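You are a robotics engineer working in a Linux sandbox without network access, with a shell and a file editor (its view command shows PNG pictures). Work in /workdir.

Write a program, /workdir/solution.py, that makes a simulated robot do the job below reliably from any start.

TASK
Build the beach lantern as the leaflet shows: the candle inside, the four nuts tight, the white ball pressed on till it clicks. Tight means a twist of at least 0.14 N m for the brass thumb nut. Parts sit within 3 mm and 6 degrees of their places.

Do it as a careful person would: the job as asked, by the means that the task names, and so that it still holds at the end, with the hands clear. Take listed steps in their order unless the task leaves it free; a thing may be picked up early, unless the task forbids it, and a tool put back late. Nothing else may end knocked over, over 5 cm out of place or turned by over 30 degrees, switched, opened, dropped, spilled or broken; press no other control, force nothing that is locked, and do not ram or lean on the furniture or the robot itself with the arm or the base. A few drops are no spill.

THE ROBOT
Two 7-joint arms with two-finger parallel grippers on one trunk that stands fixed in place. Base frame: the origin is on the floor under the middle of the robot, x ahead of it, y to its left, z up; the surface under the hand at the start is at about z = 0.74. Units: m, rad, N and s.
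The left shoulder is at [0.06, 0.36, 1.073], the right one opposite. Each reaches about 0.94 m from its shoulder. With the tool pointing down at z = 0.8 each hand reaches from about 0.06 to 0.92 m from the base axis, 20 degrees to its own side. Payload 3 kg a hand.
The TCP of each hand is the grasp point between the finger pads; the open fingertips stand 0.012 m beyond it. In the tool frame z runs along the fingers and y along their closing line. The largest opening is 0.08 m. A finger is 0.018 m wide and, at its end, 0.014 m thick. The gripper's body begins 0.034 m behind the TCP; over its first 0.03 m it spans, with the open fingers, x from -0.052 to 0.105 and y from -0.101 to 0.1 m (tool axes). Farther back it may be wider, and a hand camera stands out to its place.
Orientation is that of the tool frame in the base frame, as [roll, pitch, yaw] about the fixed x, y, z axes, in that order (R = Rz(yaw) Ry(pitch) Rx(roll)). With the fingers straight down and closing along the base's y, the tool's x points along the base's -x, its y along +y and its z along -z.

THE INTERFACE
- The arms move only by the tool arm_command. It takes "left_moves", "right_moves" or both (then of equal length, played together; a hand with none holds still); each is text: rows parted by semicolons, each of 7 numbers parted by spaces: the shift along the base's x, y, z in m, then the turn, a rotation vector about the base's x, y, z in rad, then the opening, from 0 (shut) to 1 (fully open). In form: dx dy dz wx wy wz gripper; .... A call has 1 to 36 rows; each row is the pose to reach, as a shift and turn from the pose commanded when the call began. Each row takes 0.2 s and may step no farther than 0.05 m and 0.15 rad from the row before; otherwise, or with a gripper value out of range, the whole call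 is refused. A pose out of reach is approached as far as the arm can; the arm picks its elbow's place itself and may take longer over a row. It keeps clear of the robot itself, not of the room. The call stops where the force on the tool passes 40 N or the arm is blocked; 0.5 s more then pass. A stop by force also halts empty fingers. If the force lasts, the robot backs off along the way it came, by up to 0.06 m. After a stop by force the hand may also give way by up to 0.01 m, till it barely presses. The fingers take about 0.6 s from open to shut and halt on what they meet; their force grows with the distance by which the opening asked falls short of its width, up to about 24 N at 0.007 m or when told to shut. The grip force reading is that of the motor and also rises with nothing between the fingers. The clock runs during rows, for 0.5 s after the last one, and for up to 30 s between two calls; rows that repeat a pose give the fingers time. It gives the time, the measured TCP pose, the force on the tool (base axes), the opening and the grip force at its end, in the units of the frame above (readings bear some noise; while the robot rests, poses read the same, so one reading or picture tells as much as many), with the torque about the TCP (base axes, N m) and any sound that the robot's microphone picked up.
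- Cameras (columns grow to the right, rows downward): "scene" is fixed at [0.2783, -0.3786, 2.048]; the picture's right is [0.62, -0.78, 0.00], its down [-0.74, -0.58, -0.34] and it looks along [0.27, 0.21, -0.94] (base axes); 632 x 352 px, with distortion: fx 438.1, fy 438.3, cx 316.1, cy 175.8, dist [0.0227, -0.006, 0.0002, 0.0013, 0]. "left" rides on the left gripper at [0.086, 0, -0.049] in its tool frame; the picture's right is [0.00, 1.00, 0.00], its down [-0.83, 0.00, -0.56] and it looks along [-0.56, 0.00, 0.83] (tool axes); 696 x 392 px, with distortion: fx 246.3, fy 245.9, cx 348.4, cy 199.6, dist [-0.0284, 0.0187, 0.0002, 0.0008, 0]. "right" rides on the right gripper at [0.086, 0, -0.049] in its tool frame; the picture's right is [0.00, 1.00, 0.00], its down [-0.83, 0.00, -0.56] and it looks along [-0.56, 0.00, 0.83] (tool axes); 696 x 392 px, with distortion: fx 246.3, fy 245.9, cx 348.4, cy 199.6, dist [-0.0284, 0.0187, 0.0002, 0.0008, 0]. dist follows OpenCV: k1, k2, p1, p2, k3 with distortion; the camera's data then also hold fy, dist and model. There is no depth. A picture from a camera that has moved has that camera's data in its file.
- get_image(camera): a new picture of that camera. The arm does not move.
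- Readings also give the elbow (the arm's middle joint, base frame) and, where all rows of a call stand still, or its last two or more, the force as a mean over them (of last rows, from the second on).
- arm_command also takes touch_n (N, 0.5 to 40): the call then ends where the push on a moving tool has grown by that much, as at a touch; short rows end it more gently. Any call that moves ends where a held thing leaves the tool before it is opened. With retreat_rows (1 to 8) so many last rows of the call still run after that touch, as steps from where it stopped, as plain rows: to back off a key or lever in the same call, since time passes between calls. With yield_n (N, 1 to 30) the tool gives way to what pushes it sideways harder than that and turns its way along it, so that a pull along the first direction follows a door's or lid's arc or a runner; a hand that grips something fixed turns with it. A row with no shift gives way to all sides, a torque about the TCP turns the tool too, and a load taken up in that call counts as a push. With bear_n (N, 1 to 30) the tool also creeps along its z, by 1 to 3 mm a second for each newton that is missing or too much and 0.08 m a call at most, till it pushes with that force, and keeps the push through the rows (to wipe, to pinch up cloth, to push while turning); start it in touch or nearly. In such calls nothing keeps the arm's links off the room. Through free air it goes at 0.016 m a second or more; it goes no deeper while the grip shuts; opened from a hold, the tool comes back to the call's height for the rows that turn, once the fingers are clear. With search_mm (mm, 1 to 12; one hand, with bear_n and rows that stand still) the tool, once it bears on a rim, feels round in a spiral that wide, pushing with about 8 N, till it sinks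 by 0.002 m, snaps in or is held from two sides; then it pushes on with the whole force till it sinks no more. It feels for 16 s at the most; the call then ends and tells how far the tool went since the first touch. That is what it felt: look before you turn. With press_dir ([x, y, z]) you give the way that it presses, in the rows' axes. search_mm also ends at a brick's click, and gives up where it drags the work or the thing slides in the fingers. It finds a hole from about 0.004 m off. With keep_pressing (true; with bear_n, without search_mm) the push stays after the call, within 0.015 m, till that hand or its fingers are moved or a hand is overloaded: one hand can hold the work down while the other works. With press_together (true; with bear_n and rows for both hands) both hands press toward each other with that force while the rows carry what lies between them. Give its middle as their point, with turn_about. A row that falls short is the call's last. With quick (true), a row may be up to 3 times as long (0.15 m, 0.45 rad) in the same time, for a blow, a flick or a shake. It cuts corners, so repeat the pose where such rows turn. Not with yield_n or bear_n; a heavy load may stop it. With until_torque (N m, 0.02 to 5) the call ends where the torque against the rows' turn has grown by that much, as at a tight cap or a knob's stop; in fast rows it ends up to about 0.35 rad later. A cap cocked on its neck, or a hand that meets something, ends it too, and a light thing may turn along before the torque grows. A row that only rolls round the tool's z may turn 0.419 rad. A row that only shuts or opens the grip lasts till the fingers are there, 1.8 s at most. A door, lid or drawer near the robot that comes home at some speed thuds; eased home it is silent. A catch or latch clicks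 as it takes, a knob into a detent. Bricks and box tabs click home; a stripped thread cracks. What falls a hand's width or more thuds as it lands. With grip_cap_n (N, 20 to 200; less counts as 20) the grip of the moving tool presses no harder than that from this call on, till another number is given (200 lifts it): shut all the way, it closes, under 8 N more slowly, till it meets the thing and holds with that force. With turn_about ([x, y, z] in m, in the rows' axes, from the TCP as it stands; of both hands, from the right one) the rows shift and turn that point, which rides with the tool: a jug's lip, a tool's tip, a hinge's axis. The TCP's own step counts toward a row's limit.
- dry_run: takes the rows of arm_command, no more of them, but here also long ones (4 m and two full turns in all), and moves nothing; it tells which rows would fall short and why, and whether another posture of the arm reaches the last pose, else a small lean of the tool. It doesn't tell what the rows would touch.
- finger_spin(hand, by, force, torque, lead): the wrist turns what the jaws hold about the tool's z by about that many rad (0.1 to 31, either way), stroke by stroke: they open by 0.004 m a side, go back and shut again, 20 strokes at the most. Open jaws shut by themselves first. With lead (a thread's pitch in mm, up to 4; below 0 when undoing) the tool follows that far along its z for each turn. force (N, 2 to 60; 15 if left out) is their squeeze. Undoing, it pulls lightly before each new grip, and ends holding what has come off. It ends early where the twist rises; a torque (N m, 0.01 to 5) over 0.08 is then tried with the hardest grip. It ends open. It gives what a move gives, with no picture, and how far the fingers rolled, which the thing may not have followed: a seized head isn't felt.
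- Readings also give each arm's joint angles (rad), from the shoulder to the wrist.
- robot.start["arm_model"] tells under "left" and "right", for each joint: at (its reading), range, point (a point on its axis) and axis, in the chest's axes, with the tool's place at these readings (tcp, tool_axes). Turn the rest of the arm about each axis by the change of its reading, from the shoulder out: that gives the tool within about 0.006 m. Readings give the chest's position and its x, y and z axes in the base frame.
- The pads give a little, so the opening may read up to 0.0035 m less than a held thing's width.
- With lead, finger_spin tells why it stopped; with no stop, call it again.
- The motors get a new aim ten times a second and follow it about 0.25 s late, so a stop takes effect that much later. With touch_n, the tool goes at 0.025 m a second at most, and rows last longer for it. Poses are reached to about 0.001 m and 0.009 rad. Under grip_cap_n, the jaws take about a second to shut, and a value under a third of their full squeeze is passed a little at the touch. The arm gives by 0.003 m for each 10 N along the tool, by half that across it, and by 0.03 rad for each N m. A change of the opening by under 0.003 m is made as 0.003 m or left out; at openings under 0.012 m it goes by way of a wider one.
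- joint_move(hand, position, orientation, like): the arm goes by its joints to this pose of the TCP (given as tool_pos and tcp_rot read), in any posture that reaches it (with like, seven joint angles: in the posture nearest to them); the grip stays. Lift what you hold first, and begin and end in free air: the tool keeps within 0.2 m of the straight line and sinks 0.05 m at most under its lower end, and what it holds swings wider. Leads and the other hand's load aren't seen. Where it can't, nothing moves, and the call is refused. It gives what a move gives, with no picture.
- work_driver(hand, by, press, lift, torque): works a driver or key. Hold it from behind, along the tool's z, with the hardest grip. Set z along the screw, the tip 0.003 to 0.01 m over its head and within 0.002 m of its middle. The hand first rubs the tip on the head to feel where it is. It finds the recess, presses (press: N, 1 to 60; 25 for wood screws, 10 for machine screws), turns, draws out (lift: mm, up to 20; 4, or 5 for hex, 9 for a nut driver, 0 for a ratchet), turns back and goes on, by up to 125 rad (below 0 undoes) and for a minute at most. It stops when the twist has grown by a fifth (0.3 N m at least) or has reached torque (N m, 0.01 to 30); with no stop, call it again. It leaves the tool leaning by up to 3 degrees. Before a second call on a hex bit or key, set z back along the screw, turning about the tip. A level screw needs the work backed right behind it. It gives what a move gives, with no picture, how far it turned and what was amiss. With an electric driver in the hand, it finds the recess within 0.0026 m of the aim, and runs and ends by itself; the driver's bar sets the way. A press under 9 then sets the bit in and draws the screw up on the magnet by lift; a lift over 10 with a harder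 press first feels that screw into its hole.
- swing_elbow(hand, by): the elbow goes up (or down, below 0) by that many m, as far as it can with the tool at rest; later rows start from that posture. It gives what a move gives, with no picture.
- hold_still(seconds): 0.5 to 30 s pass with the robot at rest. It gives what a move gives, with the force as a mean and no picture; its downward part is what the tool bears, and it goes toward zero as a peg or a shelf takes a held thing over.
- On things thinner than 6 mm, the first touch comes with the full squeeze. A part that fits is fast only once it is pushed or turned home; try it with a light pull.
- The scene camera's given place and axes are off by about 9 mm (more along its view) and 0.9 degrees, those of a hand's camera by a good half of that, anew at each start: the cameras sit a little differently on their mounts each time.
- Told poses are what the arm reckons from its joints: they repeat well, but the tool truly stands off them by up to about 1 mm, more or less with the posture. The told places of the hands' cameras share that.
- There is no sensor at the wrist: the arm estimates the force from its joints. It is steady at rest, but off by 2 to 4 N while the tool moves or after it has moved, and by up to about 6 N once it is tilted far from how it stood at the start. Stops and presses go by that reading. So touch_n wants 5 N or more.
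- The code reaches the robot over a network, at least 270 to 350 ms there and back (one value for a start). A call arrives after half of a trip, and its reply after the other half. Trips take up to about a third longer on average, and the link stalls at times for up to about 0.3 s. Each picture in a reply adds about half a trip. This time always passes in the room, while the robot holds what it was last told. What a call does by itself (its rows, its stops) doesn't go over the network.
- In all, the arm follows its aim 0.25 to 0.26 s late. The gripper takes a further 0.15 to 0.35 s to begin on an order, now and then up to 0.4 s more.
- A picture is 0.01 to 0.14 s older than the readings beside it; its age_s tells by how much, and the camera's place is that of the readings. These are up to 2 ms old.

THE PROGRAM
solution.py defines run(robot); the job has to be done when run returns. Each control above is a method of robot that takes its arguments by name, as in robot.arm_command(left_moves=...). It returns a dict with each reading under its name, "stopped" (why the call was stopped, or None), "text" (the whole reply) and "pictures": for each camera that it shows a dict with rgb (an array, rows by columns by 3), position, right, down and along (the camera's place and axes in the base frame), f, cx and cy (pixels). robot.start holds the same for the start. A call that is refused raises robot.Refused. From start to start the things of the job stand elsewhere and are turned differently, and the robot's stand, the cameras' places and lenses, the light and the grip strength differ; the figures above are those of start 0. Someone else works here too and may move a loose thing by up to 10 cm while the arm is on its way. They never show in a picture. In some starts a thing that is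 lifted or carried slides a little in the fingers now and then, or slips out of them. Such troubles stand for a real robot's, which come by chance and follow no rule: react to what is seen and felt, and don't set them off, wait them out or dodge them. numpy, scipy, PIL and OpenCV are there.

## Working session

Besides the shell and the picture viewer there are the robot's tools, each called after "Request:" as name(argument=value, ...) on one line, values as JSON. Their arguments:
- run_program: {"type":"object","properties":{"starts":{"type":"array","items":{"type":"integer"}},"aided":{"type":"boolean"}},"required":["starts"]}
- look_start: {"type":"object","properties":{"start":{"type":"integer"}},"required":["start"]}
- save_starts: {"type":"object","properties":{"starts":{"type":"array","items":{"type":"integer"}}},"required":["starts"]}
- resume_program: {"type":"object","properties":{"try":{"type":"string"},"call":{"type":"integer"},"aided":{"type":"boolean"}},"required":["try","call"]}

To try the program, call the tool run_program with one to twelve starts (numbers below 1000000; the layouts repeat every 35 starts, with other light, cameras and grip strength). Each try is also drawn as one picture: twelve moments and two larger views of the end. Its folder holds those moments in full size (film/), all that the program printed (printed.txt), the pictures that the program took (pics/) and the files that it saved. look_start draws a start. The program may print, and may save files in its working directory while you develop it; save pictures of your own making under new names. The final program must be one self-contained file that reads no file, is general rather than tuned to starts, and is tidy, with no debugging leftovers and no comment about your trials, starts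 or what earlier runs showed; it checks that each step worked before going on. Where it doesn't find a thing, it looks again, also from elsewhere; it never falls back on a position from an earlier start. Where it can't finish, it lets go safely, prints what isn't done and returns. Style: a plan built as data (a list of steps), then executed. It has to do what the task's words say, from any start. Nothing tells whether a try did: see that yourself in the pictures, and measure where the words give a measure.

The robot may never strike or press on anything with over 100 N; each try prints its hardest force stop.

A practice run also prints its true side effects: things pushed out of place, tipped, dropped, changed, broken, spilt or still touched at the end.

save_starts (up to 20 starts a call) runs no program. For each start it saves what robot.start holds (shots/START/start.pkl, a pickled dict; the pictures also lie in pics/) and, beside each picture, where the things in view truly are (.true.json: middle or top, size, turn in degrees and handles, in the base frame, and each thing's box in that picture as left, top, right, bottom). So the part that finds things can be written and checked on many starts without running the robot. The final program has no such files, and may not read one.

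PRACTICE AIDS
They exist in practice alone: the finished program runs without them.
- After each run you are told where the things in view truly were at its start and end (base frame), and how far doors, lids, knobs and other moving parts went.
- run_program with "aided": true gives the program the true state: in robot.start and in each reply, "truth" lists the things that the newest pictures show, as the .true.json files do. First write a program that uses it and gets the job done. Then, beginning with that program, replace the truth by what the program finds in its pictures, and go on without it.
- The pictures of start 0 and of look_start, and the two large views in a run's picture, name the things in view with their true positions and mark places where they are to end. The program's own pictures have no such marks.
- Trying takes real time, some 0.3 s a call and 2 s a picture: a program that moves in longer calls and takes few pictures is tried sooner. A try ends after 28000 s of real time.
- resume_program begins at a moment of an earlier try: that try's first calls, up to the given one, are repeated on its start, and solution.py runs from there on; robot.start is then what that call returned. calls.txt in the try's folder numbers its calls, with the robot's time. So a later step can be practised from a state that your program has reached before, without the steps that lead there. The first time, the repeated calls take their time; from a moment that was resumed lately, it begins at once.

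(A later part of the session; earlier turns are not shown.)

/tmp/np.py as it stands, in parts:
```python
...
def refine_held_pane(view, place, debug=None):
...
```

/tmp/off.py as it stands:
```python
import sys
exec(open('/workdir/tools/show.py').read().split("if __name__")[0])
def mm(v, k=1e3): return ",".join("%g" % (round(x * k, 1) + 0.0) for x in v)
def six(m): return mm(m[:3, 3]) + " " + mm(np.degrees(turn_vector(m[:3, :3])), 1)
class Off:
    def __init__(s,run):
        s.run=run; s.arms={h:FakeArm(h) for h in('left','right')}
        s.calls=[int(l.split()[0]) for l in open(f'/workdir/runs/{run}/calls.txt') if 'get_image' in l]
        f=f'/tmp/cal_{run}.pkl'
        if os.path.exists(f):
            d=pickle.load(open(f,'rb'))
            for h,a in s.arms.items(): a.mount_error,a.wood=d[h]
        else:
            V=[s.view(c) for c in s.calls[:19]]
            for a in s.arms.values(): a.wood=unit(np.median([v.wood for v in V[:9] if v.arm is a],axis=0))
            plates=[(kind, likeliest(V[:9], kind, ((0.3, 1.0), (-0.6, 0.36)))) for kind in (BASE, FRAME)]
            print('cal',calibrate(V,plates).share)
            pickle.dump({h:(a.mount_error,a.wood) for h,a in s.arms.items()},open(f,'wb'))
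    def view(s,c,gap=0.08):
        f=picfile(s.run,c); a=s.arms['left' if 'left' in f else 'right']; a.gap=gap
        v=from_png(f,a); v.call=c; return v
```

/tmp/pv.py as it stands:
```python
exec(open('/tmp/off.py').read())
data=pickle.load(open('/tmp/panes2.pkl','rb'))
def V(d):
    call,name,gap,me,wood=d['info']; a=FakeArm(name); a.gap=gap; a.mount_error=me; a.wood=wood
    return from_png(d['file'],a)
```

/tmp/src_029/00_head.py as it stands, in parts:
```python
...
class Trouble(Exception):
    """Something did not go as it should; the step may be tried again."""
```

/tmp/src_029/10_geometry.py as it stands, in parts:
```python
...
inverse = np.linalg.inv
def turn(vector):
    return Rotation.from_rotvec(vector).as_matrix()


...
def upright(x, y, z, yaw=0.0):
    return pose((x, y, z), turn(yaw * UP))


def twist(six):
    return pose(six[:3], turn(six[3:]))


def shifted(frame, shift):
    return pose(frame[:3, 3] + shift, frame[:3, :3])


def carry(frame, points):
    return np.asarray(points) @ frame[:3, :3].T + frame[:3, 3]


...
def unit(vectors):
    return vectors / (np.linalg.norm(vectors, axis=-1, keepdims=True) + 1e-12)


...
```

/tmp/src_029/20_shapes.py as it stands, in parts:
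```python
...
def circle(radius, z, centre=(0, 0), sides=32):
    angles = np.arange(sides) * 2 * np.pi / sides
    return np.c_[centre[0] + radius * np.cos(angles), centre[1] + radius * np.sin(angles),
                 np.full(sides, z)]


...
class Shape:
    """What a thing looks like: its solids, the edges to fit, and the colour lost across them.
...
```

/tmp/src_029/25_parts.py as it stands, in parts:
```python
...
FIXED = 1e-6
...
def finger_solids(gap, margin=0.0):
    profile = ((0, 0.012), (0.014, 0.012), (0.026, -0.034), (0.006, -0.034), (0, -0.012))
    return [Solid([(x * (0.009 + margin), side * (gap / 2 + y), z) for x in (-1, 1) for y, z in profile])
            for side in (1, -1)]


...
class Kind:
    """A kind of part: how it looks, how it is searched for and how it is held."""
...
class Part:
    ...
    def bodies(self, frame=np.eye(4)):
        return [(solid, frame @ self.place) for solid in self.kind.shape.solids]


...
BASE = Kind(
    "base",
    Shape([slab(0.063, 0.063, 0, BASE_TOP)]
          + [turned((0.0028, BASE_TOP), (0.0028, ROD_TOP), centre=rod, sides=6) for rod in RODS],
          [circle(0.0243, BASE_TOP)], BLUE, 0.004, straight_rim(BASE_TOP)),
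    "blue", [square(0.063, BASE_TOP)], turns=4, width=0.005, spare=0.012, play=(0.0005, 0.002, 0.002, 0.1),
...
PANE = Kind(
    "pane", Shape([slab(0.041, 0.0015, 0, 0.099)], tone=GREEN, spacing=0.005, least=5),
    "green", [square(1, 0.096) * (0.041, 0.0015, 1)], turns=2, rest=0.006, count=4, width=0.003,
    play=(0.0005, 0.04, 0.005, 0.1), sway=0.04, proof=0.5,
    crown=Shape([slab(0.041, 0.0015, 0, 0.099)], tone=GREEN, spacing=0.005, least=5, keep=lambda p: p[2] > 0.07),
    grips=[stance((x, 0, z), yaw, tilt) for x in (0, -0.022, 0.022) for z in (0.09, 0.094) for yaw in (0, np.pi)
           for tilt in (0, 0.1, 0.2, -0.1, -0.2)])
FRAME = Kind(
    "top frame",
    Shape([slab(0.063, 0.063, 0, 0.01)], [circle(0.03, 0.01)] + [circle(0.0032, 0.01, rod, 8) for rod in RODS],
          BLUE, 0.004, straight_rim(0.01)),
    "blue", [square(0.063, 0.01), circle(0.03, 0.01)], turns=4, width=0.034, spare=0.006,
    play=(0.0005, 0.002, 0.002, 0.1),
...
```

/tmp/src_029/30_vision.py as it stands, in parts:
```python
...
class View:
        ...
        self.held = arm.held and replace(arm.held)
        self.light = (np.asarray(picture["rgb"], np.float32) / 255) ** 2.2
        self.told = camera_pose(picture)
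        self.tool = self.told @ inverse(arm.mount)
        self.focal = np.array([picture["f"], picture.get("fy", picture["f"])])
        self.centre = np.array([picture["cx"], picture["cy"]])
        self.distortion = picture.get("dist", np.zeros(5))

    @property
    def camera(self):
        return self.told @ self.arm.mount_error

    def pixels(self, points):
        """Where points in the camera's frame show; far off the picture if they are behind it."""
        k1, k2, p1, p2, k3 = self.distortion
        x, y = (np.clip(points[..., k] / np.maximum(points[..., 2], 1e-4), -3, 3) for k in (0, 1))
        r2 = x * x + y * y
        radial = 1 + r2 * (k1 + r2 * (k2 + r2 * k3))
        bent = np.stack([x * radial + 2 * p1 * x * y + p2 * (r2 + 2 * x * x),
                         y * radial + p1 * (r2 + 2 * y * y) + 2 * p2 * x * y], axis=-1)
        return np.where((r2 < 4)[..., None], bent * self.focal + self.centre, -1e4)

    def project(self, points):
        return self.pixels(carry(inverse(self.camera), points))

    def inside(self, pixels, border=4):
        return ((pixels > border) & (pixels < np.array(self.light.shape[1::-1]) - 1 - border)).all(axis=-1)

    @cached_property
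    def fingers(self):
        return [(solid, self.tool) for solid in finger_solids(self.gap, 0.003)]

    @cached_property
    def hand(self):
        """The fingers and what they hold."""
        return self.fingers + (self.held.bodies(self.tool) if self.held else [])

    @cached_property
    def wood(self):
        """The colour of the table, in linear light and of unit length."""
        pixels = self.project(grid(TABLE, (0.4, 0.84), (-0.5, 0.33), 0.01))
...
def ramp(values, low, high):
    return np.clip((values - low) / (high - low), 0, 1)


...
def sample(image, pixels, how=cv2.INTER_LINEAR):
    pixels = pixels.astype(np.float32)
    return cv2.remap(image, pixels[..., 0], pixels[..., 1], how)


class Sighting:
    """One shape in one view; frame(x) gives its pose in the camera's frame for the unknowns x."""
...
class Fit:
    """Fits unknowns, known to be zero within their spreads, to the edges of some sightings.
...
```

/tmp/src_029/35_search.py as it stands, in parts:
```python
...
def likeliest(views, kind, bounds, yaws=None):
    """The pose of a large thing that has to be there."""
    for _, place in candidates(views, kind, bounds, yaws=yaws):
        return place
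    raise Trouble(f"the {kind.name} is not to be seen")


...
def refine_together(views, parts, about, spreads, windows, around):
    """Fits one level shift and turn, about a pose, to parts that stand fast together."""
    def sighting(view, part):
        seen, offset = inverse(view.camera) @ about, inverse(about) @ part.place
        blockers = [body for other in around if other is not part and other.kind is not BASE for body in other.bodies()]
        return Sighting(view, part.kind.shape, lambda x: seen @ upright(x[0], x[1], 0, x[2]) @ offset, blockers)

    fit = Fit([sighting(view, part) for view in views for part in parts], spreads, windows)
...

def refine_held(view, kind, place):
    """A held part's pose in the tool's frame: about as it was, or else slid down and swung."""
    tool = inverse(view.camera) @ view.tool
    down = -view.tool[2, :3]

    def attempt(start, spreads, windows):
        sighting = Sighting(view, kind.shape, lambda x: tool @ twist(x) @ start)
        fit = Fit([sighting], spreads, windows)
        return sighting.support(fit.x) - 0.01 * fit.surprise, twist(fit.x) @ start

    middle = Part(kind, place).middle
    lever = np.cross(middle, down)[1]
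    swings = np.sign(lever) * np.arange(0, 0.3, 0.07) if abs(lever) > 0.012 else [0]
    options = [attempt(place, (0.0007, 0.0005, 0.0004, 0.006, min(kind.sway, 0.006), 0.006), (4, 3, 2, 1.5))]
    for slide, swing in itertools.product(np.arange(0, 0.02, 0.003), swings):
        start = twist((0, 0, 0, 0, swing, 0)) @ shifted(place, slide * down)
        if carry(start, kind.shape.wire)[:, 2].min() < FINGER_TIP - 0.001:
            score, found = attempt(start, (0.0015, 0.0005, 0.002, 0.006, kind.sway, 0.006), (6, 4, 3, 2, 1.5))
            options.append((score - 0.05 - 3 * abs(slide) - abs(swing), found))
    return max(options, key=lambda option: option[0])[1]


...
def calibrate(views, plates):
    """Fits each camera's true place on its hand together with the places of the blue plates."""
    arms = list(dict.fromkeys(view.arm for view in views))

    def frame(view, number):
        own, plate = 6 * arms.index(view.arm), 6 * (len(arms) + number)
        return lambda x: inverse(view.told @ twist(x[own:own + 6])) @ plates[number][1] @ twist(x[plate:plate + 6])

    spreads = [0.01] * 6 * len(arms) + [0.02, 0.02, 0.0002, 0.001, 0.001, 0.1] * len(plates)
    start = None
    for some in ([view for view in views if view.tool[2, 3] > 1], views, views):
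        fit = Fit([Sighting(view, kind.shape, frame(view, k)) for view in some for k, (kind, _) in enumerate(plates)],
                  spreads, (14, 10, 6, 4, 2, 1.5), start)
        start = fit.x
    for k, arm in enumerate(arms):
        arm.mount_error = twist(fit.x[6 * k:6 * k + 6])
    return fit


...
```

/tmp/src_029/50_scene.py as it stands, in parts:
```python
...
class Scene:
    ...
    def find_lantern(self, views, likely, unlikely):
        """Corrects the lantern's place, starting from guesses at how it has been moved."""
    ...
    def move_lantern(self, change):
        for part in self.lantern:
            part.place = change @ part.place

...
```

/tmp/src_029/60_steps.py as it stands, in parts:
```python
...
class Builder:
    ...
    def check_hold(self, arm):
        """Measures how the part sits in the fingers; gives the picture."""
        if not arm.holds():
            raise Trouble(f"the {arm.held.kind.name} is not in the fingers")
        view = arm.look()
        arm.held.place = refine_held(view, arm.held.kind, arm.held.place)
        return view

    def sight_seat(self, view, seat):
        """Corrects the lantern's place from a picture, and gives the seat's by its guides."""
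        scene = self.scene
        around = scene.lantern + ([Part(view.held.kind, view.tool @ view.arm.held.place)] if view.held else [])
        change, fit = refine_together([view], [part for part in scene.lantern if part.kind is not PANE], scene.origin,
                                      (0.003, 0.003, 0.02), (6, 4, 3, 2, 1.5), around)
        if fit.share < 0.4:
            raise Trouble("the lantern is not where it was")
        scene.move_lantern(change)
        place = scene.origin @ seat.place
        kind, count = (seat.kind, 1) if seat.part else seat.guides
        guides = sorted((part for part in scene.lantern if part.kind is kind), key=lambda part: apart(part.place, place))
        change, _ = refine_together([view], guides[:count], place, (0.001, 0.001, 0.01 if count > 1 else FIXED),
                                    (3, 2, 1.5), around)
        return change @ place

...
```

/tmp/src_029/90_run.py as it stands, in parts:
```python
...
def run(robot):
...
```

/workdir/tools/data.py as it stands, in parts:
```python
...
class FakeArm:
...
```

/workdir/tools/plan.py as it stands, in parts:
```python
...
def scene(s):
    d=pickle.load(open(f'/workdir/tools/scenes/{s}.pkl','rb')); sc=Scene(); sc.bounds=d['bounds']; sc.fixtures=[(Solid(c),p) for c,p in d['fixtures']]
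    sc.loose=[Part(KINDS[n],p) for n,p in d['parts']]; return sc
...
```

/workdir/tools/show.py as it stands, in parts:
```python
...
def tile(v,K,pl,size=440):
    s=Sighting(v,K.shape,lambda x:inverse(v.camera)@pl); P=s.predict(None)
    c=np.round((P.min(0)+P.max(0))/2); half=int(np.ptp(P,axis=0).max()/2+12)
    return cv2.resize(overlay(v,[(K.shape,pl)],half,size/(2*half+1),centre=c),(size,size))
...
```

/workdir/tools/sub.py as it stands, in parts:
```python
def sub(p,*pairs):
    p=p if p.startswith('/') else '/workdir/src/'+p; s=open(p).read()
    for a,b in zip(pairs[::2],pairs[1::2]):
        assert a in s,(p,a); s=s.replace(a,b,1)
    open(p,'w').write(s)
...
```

View /workdir/view/a.png

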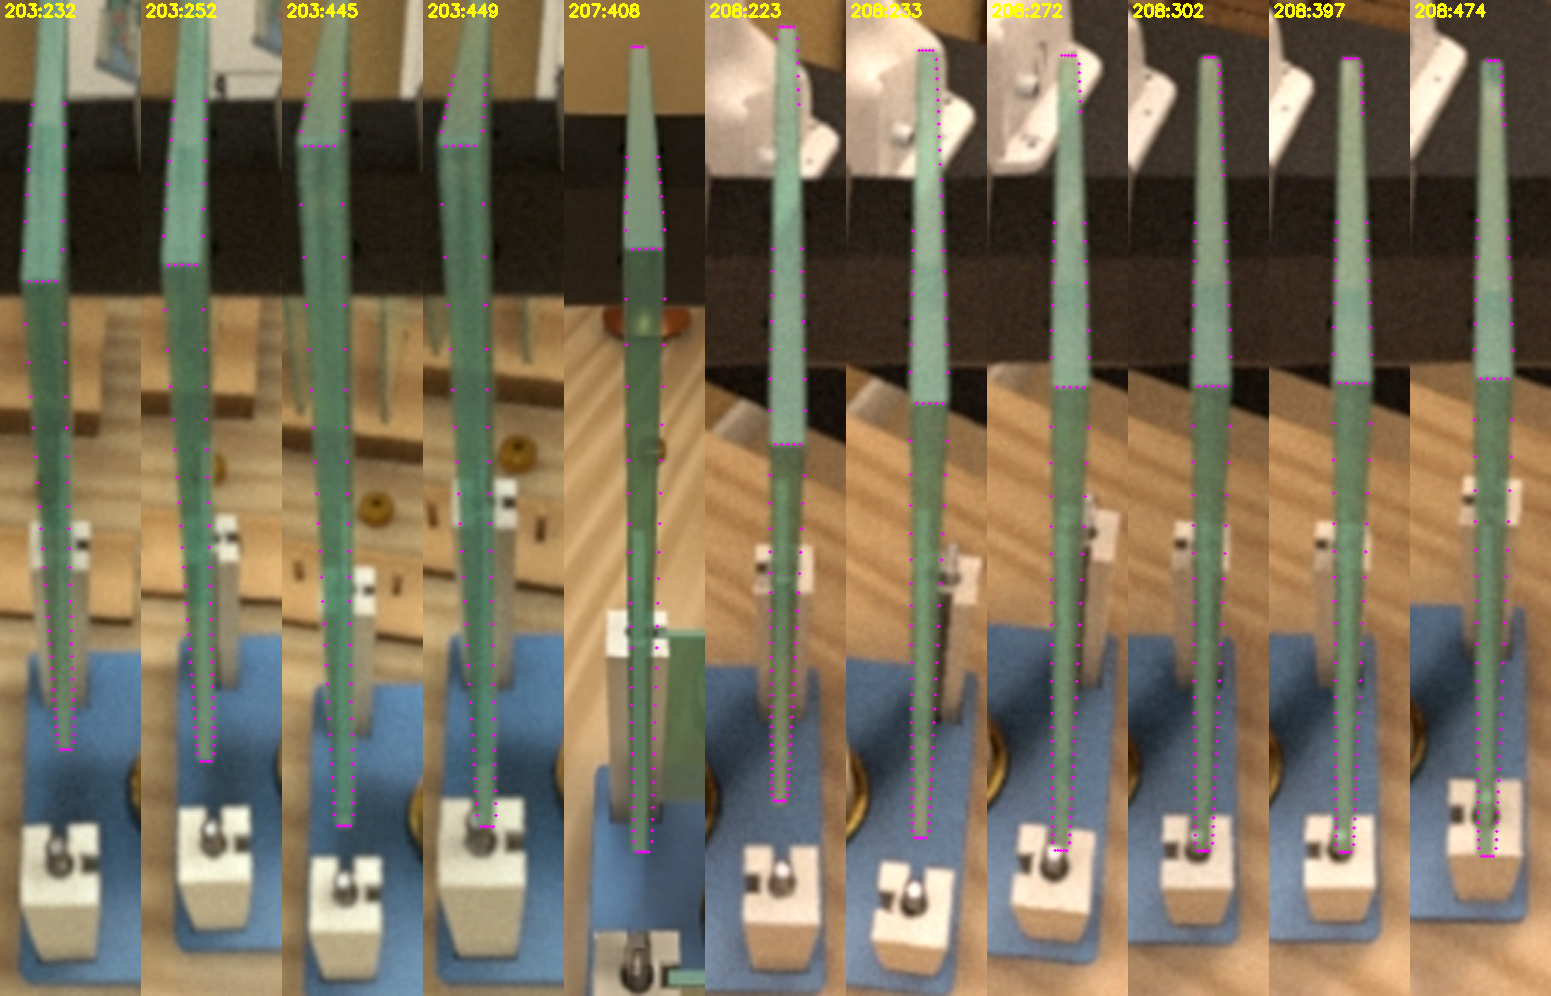

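```bash
cd /workdir; cat > /tmp/a.py <<'E'
exec(open('/tmp/off.py').read())
O=Off('029_start203')
V=[O.view(c) for c in O.calls[:19]]
plates=[(kind, likeliest(V[:9], kind, ((0.3, 1.0), (-0.6, 0.36)))) for kind in (BASE, FRAME)]
print([six(p) for k,p in plates])
f=calibrate(V,plates); print(np.round(f.shares,2).reshape(-1,2).T, f.x[12:])
print([v.arm.name[0] for v in V])
print([six(a.mount_error) for a in O.arms.values()])
ims=[]
for v in [v for v in V if v.arm.name=='left'][-5:]:
    pl=plates[0][1]@twist(f.x[12:18]); ims.append(tile(v,BASE,pl,330))
v=V[0]; im=bgr(v)
for s,p in [(s,v.tool) for s in finger_solids(0.0799)]:
    for q in v.project(carry(p,s.corners)): cv2.circle(im,tuple((q*4).round().astype(int)),6,(255,0,255),-1,cv2.LINE_AA,2)
ims.append(rot(cv2.resize(im[230:392,150:550],(660,330))))
cv2.imwrite('view/a.png',np.vstack([np.hstack(ims[:4]),np.hstack([ims[4],ims[5],ims[4]*0])]))
E
python3 /tmp/a.py; grep -h " lantern " runs/026*/log.txt | sed 's/.* sh //' | awk '{print int($1*20)/20}' | sort -n | uniq -c; grep -h "LANTERN" runs/026*/log.txt | wc -l;  grep -h "held post" runs/026*/log.txt | awk '{split($7,a,","); print a[2]}' | sort -n | awk '{v[NR]=$1} END{print v[1],v[5],v[int(NR/2)],v[NR-5],v[NR]}'
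```

```text
['694,-162,740 0,0,3.4', '766,-338,740 0,0,89.4']
[[0.87 0.97 0.96 0.96 0.9  0.89 0.9  0.95 0.92 0.88 0.77 0.89 0.87 0.88 0.94 0.48 0.98 0.11 0.9 ]
 [0.9  0.97 0.88 0.   0.83 0.89 0.98 0.94 0.9  0.95 0.96 0.95 0.   0.99 0.85 0.8  0.79 0.05 0.  ]] [ 0.004 -0.002 -0.    -0.001 -0.001 -0.001 -0.001 -0.004 -0.    -0.001  0.001 -0.016]
['l', 'l', 'l', 'l', 'l', 'r', 'r', 'r', 'r', 'r', 'r', 'r', 'r', 'r', 'l', 'l', 'l', 'l', 'l']
['0.5,-7,3.6 -0.3,0.3,0.4', '5.9,1.9,13.2 0.3,0.8,0']
      4 0
      1 0.3
      2 0.45
      7 0.5
     35 0.55
     53 0.6
     74 0.65
    120 0.7
    148 0.75
    148 0.8
     23 0.85
      9 0.9
      1 0.95
254
-1.4 -1.3 0 0.7 0.9
```

View /workdir/view/a.png

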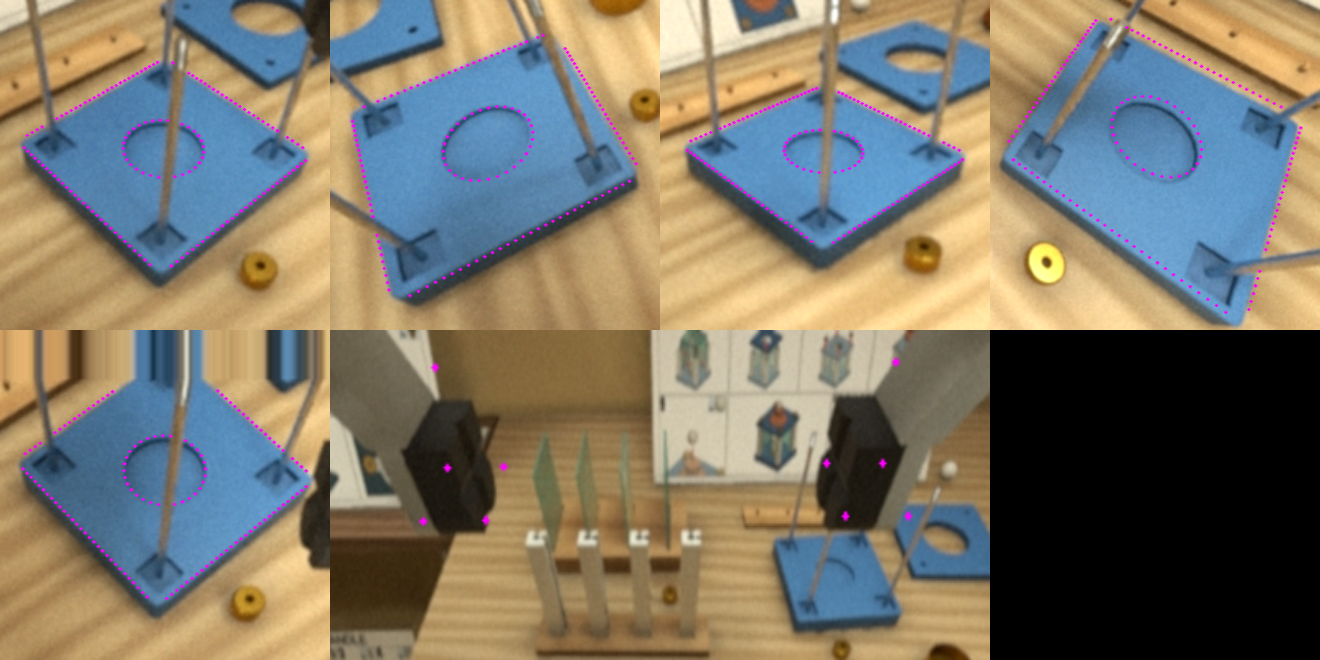

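```bash
cd /workdir; cat > /tmp/a.py <<'E'
exec(open('/tmp/pv.py').read()); exec(open('/tmp/np.py').read())
from multiprocessing import Pool
def calibrate2(views, plates, s=0.0015):
    arms = list(dict.fromkeys(view.arm for view in views))
    def frame(view, number):
        own, plate = 9 * arms.index(view.arm), 9 * len(arms) + 6 * number
        return lambda x: (inverse(shifted(view.told, x[own + 6:own + 9]) @ twist(x[own:own + 6])) @ plates[number][1] @ twist(x[plate:plate + 6]))
    spreads = ([0.01] * 6 + [s,s,0.0003]) * len(arms) + [0.02, 0.02, 0.0002, 0.001, 0.001, 0.1] * len(plates)
    start = None
    for some in ([view for view in views if view.tool[2, 3] > 1], views, views):
        fit = Fit([Sighting(view, kind.shape, frame(view, k)) for view in some for k, (kind, _) in enumerate(plates)],
                  spreads, (14, 10, 6, 4, 2, 1.5), start)
        start = fit.x
    for k, arm in enumerate(arms):
        arm.mount_error = twist(fit.x[9 * k:9 * k + 6])
    return fit
def one(run):
    O=Off.__new__(Off); O.run=run; O.arms={h:FakeArm(h) for h in('left','right')}
    O.calls=[int(l.split()[0]) for l in open(f'/workdir/runs/{run}/calls.txt') if 'get_image' in l]
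    W=[O.view(c) for c in O.calls[:19]]
    for a in O.arms.values(): a.wood=unit(np.median([v.wood for v in W[:9] if v.arm is a],axis=0))
    plates=[(kind, likeliest(W[:9], kind, ((0.3, 1.0), (-0.6, 0.36)))) for kind in (BASE, FRAME)]
    ds=[d for d in data if d['run']==run][:8:2]; out=run[-3:]; E=[]
    for cal in (calibrate,calibrate2):
        f=cal(W,plates); ys=[]
        for d in ds[:3]:
            v=V(d); v.arm.mount_error=O.arms[v.arm.name].mount_error
            p=refine_held_pane(v,d['p0'] if abs(d['p0'][1,3])<1e-6 else d['p0'],{}); ys.append((v.arm.name[0],carry(p,[(0,0,0.09)])[0][1],carry(p,[(0,0,0)])[0][1]))
        out+=' | %.2f min %.2f '%(f.share,min(f.shares[::2]))+' '.join('%s%.1f/%.1f'%(a,b*1e3,c*1e3) for a,b,c in ys[::2]); E.append([a.mount_error for a in O.arms.values()])
    return out+' rel '+mm(f.x[6:9]-f.x[15:18])+' dm '+' '.join(mm((inverse(a)@b)[:3,3]) for a,b in zip(*E))
runs=list(dict.fromkeys(d['run'] for d in data))
with Pool(2) as P:
    for r in P.imap(one,runs): print(r,flush=True)
E
OMP_NUM_THREADS=1 OPENBLAS_NUM_THREADS=1 python3 /tmp/a.py
```

```text
142 | 0.85 min 0.62 l-0.7/0.0 l-0.7/-0.1 | 0.88 min 0.74 l-0.1/0.6 l-0.2/0.4 rel -0.2,-1.6,-0.1 dm 0.5,-0.5,0.4 -0.7,-0.8,0
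145 | 0.90 min 0.60 l0.2/0.5 l0.2/0.6 | 0.91 min 0.75 l0.4/0.6 l0.4/0.7 rel -0.1,-0.7,0.1 dm 0.2,-0.7,0.5 -0.1,-0.4,-0.1
146 | 0.91 min 0.23 l0.3/0.2 l0.3/0.1 | 0.92 min 0.21 l0.4/0.2 l0.4/0.1 rel -0.7,0.4,-0.1 dm 0.1,0.3,-0.1 0.1,-0.1,-0.2
148 | 0.85 min 0.00 l0.2/-0.1 l0.4/0.8 | 0.89 min 0.00 l0.1/0.1 l0.4/1.0 rel -0.6,1.9,-0.4 dm 0,1.4,-0.8 0.6,0,0.3
152 | 0.88 min 0.51 l-1.3/-1.0 l-1.3/-1.1 | 0.91 min 0.73 l-0.2/0.0 l-0.2/-0.1 rel -1.5,-1.3,-0.7 dm 0.9,0.4,0.3 0.1,-0.8,0.4
154 | 0.91 min 0.48 l-1.4/-1.5 l-1.4/-1.3 | 0.96 min 0.86 l-0.2/-0.3 l-0.2/-0.3 rel -1.8,-1.4,0 dm 1.1,0,0.5 0,-0.9,-0.1
158 | 0.95 min 0.73 l0.9/0.5 l0.8/0.3 | 0.96 min 0.84 l0.3/-0.0 l0.3/-0.2 rel 0.4,1.4,-0.4 dm -0.5,0.2,-0.4 0.2,-0.1,0.4
160 | 0.92 min 0.00 l0.8/0.5 l0.9/0.4 | 0.92 min 0.00 l0.6/0.3 l0.7/0.2 rel 1,0.1,0.2 dm -0.1,-0.2,0.1 -0.3,0.2,-0.1
163 | 0.80 min 0.56 l0.6/0.6 l0.5/0.4 | 0.84 min 0.68 l0.3/0.3 l0.2/0.1 rel -0.8,2.1,-0.4 dm -0.4,0.4,-0.5 1,0.5,0.5
166 | 0.84 min 0.51 l-0.4/-0.6 l-0.4/-0.4 | 0.85 min 0.50 l-0.1/-0.3 l-0.1/-0.2 rel 0.4,-1.1,-0.3 dm 0.2,-0.9,0.6 -0.2,-0.5,0.2
171 | 0.88 min 0.50 l0.0/-0.5 l-0.2/-0.5 | 0.90 min 0.73 l-0.0/-0.4 l-0.0/-0.1 rel -1.6,-0.4,-0.3 dm 0,0.5,-0.1 0.1,-1.1,-0.1
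173 | 0.87 min 0.00 l0.3/-0.1 l0.2/-0.3 | 0.87 min 0.00 l0.1/-0.3 l-0.0/-0.5 rel 0.2,1.1,-0.1 dm -0.2,0.1,0.1 0.3,0.1,0.2
200 | 0.88 min 0.66 l-0.1/-0.0 l-0.1/-0.0 | 0.89 min 0.68 l0.0/0.2 l0.1/0.1 rel 0.2,-0.9,0.1 dm 0.1,-0.5,0.3 -0.2,-0.3,0.2
201 | 0.88 min 0.58 l0.3/0.0 l0.3/-0.1 | 0.91 min 0.73 l0.0/-0.2 l0.0/-0.3 rel -1.2,1.3,0 dm -0.3,0.2,-0.1 0.7,-0.4,0
202 | 0.90 min 0.64 l0.8/0.7 l0.6/0.4 | 0.91 min 0.63 l0.4/0.4 l0.4/0.3 rel 1.6,0.3,-0.1 dm -0.1,-0.8,0.1 0.1,0.4,0.2
203 | 0.86 min 0.10 l2.4/2.0 l2.4/2.1 | 0.89 min 0.63 l0.4/0.1 l0.4/0.3 rel 0.7,3.4,-0.6 dm -2,3,-1.7 0.1,0,0.3
204 | 0.92 min 0.00 l0.4/0.5 l0.4/0.5 | 0.93 min 0.00 l0.2/0.4 l0.2/0.2 rel -0.7,0.9,-0.7 dm -0.3,0.6,-0.8 0.1,-0.5,0.5
205 | 0.94 min 0.85 l0.5/0.6 | 0.95 min 0.86 l0.6/0.7 rel 0.6,-0.1,-0.7 dm 0.1,-0.1,0 0,-0.2,0.4
206 | 0.89 min 0.57 l0.6/0.7 l0.6/0.5 | 0.93 min 0.77 l0.5/0.6 l0.5/0.4 rel -1.3,0.2,-0.7 dm -0.2,0.2,-0.3 0.1,-0.8,0.3
207 | 0.85 min 0.55 l-0.4/-0.8 l-0.5/-0.7 | 0.86 min 0.68 l0.1/-0.3 l0.1/-0.2 rel -0.7,-2.5,-0.5 dm 0.5,-1,0.5 -0.6,-1.8,-0.5
208 | 0.90 min 0.00 l0.7/0.6 l0.8/0.8 | 0.93 min 0.00 l0.3/0.2 l0.4/0.4 rel 1.5,0.5,-0.6 dm -0.3,0.1,-0.1 -0.1,0.4,0.4
209 | 0.86 min 0.59 l0.4/0.3 l0.5/0.4 | 0.90 min 0.68 l0.1/0.0 l0.2/0.1 rel -0.7,1.4,-0.3 dm -0.3,0.4,-0.1 0.4,-0.2,0.5
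```

```bash
cd /workdir; cat tools/sub.py; python3 - <<'E'
exec(open('/workdir/tools/sub.py').read())
sub('src/35_search.py',
'''    """Fits each camera's true place on its hand together with the places of the blue plates."""''',
'''    """Fits each camera's true place on its hand together with the places of the blue plates.

    Each arm also errs a little about where its hand is, which must not be laid on its camera.
    """''',
'''        own, plate = 6 * arms.index(view.arm), 6 * (len(arms) + number)
        return lambda x: inverse(view.told @ twist(x[own:own + 6])) @ plates[number][1] @ twist(x[plate:plate + 6])

    spreads = [0.01] * 6 * len(arms) + [0.02, 0.02, 0.0002, 0.001, 0.001, 0.1] * len(plates)''',
'''        own, plate = 9 * arms.index(view.arm), 9 * len(arms) + 6 * number
        return lambda x: (inverse(shifted(view.told, x[own + 6:own + 9]) @ twist(x[own:own + 6]))
                          @ plates[number][1] @ twist(x[plate:plate + 6]))

    spreads = ([0.01] * 6 + [0.0015, 0.0015, 0.0003]) * len(arms) + [0.02, 0.02, 0.0002, 0.001, 0.001, 0.1] * len(plates)''',
'twist(fit.x[6 * k:6 * k + 6])','twist(fit.x[9 * k:9 * k + 6])',
'''def refine_held(view, kind, place):
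    """A held part's pose in the tool's frame: about as it was, or else slid down and swung."""
    tool''',
'''def rises(profile, reach):
    """By how much a profile rises at each row; it counts as zero past its ends."""
    return np.correlate(profile, np.sign(np.arange(-reach, reach + 1)) / reach, "same")


def refine_held_pane(view, place):
    """A held pane's pose in the tool's frame. It shows edge-on, so three corners along one line of
    the picture tell how it has slid and swung: two where its colour ends, one where its lit top does."""
    tool = inverse(view.camera) @ view.tool

    def fitted(start, spreads, windows):
        return twist(Fit([Sighting(view, EDGE_ON, lambda x: tool @ twist(x) @ start)], spreads, windows).x) @ start

    place = fitted(place, (FIXED, 0.002, FIXED, 0.008, FIXED, 0.006), (12, 8, 5, 3, 2))
    half = 0.041 * np.sign(place[0, 0])
    far, near, low = corners = carry(place, [(-half, 0, 0.099), (half, 0, 0.099), (half, 0, 0)])
    path = view.pixels(carry(tool, np.vstack([np.linspace(2 * low - near, near), np.linspace(near, 3 * far - 2 * near)])))
    rows = np.arange(len(view.light))
    line = np.c_[np.interp(rows, path[:, 1], path[:, 0]), rows]
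    colour = sample(view.light, np.array([line + (k, 0) for k in (-1, 0, 1)])).mean(axis=0)
    red, green, blue = np.log(colour / view.wood + 0.01).T
    signs = (ramp(-rises(green - red - 0.5, 3), 0, 0.8), ramp(np.minimum(rises(green, 3), rises(green, 24)), 0, 0.6),
             ramp(rises(2 * green - red - blue, 3), 0, 0.5))
    slides = np.array(list(itertools.product(np.arange(-3, 4) * 0.001, [0], np.arange(-50, 51) * 0.0004)))

    def best_slide(swing):
        shown = view.pixels(carry(tool, (corners @ turn((0, swing, 0)).T)[:, None] + slides))[..., 1]
        scores = sum(np.interp(row, rows, sign) for row, sign in zip(shown, signs))
        scores -= 0.15 * np.log1p(slides ** 2 @ (0.0007 ** -2, 0, 0.004 ** -2) + (swing / 0.04) ** 2)
        return scores.max(), twist((*slides[scores.argmax()], 0, swing, 0)) @ place

    _, found = max(map(best_slide, np.arange(-75, 76) * 0.004), key=lambda option: option[0])
    return fitted(found, (0.0005, 0.0005, 0.001, 0.004, 0.015, 0.004), (2.5, 2, 1.5))


def refine_held(view, kind, place):
    """A held part's pose in the tool's frame: about as it was, or else slid down and swung."""
    if kind is PANE:
        return refine_held_pane(view, place)
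    tool''',
'''        blockers = [body for other in around if other is not part and other.kind is not BASE for body in other.bodies()]
''','''        blockers = [body for other in around if other is not part and other.kind is not BASE for body in other.bodies()]
        blockers += view.load
''')
sub('src/30_vision.py',
'''    @cached_property
    def hand(self):
        """The fingers and what they hold."""
        return self.fingers + (self.held.bodies(self.tool) if self.held else [])
''','''    @property
    def load(self):
        return self.held.bodies(self.tool) if self.held else []

    @property
    def hand(self):
        return self.fingers + self.load
''')
sub('src/25_parts.py',"play=(0.0005, 0.04, 0.005, 0.1), sway=0.04, proof=0.5,","play=(0.0005, 0.04, 0.005, 0.1), proof=0.5,",
'''FRAME = Kind(''','''EDGE_ON = Shape(PANE.shape.solids, tone=np.array([-0.7, 1.5, -0.7]), spacing=0.004, least=5)
FRAME = Kind(''')
sub('src/60_steps.py',
"        arm.held.place = refine_held(view, arm.held.kind, arm.held.place)",
"        arm.held.place = view.held.place = refine_held(view, arm.held.kind, arm.held.place)",
'''        around = scene.lantern + ([Part(view.held.kind, view.tool @ view.arm.held.place)] if view.held else [])
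        change, fit = refine_together([view], [part for part in scene.lantern if part.kind is not PANE], scene.origin,
                                      (0.003, 0.003, 0.02), (6, 4, 3, 2, 1.5), around)
        if fit.share < 0.4:
            raise Trouble("the lantern is not where it was")
        scene.move_lantern(change)
''','''        scene.find_lantern([view], [np.eye(4)], [scene.origin @ upright(0, 0, 0, yaw) @ inverse(scene.origin)
                                                 for yaw in (-0.14, -0.07, 0.07, 0.14)])
''',"(3, 2, 1.5), around)","(3, 2, 1.5), scene.lantern)")
E
grep -n "sway" src/*.py; cat > /tmp/a.py <<'E'
exec(open('/tmp/off.py').read())
O=Off('029_start201')
print(open('runs/029_start201/printed.txt').read()[:900])
for c in O.calls[19:]:
    if c<330:
        v=O.view(c); t=v.tool
        if t[2,3]<1.04: print(c,v.arm.name[0],mm(t[:3,3]),'yaw %.0f'%np.degrees(np.arctan2(-t[0,1],t[1,1])),'tilt %.2f'%np.linalg.norm(t[:2,2]))
E
python3 /tmp/a.py; sed -n 45,110p runs/029_start201/calls.txt | awk '{printf "%s:%s:%s ",$1,$2,substr($4,1,3)}'
```

```text
def sub(p,*pairs):
    p=p if p.startswith('/') else '/workdir/src/'+p; s=open(p).read()
    for a,b in zip(pairs[::2],pairs[1::2]):
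        assert a in s,(p,a); s=s.replace(a,b,1)
    open(p,'w').write(s)
def between(p,start,end,new):
    p=p if p.startswith('/') else '/workdir/src/'+p; s=open(p).read(); a=s.index(start); b=s.index(end,a+1) if end else len(s)
    open(p,'w').write(s[:a]+new+s[b:])
src/25_parts.py:57:    sway: float = 0.02          # how far it may swing between the pads
src/25_parts.py:178:    play=(0.0005, 0.04, 0.005, 0.1), sway=0.04, proof=0.5,
src/25_parts.py:204:    "pale", [circle(0.011, 0.011)], width=0.022, spare=0.006, sway=FIXED, grips=round_grips())
src/35_search.py:93:    options = [attempt(place, (0.0007, 0.0005, 0.0004, 0.006, min(kind.sway, 0.006), 0.006), (4, 3, 2, 1.5))]
src/35_search.py:97:            score, found = attempt(start, (0.0015, 0.0005, 0.002, 0.006, kind.sway, 0.006), (6, 4, 3, 2, 1.5))
Could not bring the base within reach: the left hand was stopped on its way.
Could not bring the base within reach: the left hand was stopped on its way.
Could not bring the base within reach: the left hand was stopped on its way.
Could not slide post 4 over its rod: the right hand was stopped on its way.
Could not slide post 4 over its rod: the right hand was stopped on its way.
Could not screw nut 2 on: the lantern is not to be seen.
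Could not screw nut 4 on: the nut can't be reached.
Could not screw nut 4 on: the nut can't be reached.
Could not screw nut 4 on: the nut can't be reached.
Could not screw nut 4 on: the nut can't be reached.
Could not screw nut 4 on: the nut can't be reached.
Could not screw nut 4 on: the nut can't be reached.
Not done: screw nut 4 on; tighten nut 1; tighten nut 2; tighten nut 3; tighten nut 4; set the hood into the frame; set the ball on the hood's pin; p
52 l 455.3,43.3,815.5 yaw -105 tilt 0.00
54 l 455.9,43.1,774.9 yaw -105 tilt 0.00
61 l 440.4,191.8,912.2 yaw -90 tilt 0.00
63 l 589.2,-59.2,913.4 yaw -117 tilt 0.00
65 l 590.3,-58.4,872.1 yaw -118 tilt 0.00
95 l 577.1,-53.7,912.5 yaw -117 tilt 0.00
97 l 577.1,-53.7,873.2 yaw -117 tilt 0.01
129 l 537.8,-35.7,911.9 yaw -118 tilt 0.00
131 l 538.6,-36,872.3 yaw -118 tilt 0.01
159 l 524.9,-28,914.8 yaw -118 tilt 0.00
161 l 524.7,-30.5,875.2 yaw -118 tilt 0.01
168 l 450.9,14.6,912.7 yaw -133 tilt 0.01
171 r 605.5,-259.4,817.2 yaw 45 tilt 0.00
173 r 605.7,-257.6,776.9 yaw 45 tilt 0.00
178 r 499.4,-26.6,923.4 yaw 92 tilt 0.01
180 r 499,-25.6,805 yaw 93 tilt 0.01
182 r 499.3,-24.6,781.7 yaw 93 tilt 0.01
184 r 499.6,-25.1,772.7 yaw 93 tilt 0.01
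187 r 499.6,-25.1,784.6 yaw 93 tilt 0.01
189 r 499.6,-25.6,912.2 yaw 93 tilt 0.01
192 r 672,-456.3,842 yaw 45 tilt 0.00
194 r 672.9,-454.9,801.7 yaw 45 tilt 0.01
199 r 499.4,-24,948.8 yaw 92 tilt 0.00
201 r 499.7,-27.5,846 yaw 92 tilt 0.02
203 r 499.9,-26.5,824 yaw 92 tilt 0.02
206 r 500,-26.8,801.3 yaw 92 tilt 0.02
209 r 499.7,-26.6,812.9 yaw 92 tilt 0.02
211 r 499.8,-27,912.6 yaw 92 tilt 0.02
215 l 625.3,190.7,907.9 yaw -84 tilt 0.00
217 l 626.2,191.7,868.5 yaw -83 tilt 0.01
222 l 544.9,24.2,1005 yaw -177 tilt 0.01
224 l 547,22.6,1004 yaw -178 tilt 0.01
226 l 546.3,22.2,981.5 yaw -178 tilt 0.01
230 l 546.4,22,856.9 yaw -178 tilt 0.01
233 l 545.8,22.9,1005.7 yaw -178 tilt 0.01
235 l 546.7,22.7,1003.8 yaw -178 tilt 0.01
237 l 546.7,22.1,981.3 yaw -178 tilt 0.01
241 l 547.7,22.3,854.1 yaw -178 tilt 0.01
244 l 547.4,22.7,866.2 yaw -178 tilt 0.01
246 l 548,22.4,911.7 yaw -178 tilt 0.01
248 l 636.5,91.8,908.7 yaw -84 tilt 0.00
250 l 637.3,92.1,867.9 yaw -83 tilt 0.01
255 l 451.7,18.3,1004.8 yaw -88 tilt 0.01
257 l 452.1,19.2,1002.7 yaw -88 tilt 0.01
259 l 451.8,20.3,981.1 yaw -88 tilt 0.01
263 l 452.5,19.9,854 yaw -88 tilt 0.01
266 l 452.6,19.8,865.9 yaw -88 tilt 0.01
268 l 452.7,19.9,912 yaw -88 tilt 0.01
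270 l 631.3,140.6,908.1 yaw -85 tilt 0.00
272 l 632,142.3,868.4 yaw -84 tilt 0.00
277 l 454.8,-73.1,1005.5 yaw 2 tilt 0.01
279 l 454.6,-74.9,1002.9 yaw 2 tilt 0.00
281 l 454.7,-75,981.8 yaw 2 tilt 0.00
285 l 455.2,-75.8,853.9 yaw 2 tilt 0.00
288 l 455.3,-75.8,865.6 yaw 2 tilt 0.00
290 l 455.6,-75.5,911.9 yaw 2 tilt 0.00
296 r 641.6,41.7,907.7 yaw -175 tilt 0.00
298 r 641.5,43.9,868 yaw -175 tilt 0.00
45:78.2:get 46:81.8:arm 47:82.1:get 48:85.7:arm 49:86.0:get 50:120.8:arm 51:126.0:arm 52:126.3:get 53:129.9:arm 54:130.2:get 55:132.5:arm 56:134.0:arm 57:136.7:arm 58:141.4:arm 59:142.7:arm 60:145.5:arm 61:145.9:get 62:149.5:arm 63:149.9:get 64:153.3:arm 65:153.6:get 66:155.9:arm 67:157.3:arm 68:159.0:arm 69:160.4:arm 70:166.7:arm 71:167.1:get 72:170.6:arm 73:170.9:get 74:173.8:arm 75:174.1:get 76:177.5:arm 77:178.6:joi 78:181.5:arm 79:181.8:get 80:185.4:arm 81:185.7:get 82:188.6:arm 83:191.8:arm 84:192.1:get 85:195.7:arm 86:196.1:get 87:199.5:arm 88:200.9:joi 89:204.0:arm 90:204.4:get 91:208.2:arm 92:208.5:get 93:222.7:arm 94:228.4:arm 95:228.7:get 96:232.1:arm 97:232.4:get 98:234.9:arm 99:236.5:arm 100:238.3:arm 101:239.7:arm 102:245.6:arm 103:246.9:joi 104:250.8:arm 105:251.1:get 106:254.7:arm 107:255.0:get 108:257.8:arm 109:258.1:get 110:261.1:arm Traceback (most recent call last):
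  File "<stdin>", line 2, in <module>
  File "<string>", line 2, in sub
FileNotFoundError: [Errno 2] No such file or directory: '/workdir/src/src/35_search.py'
```

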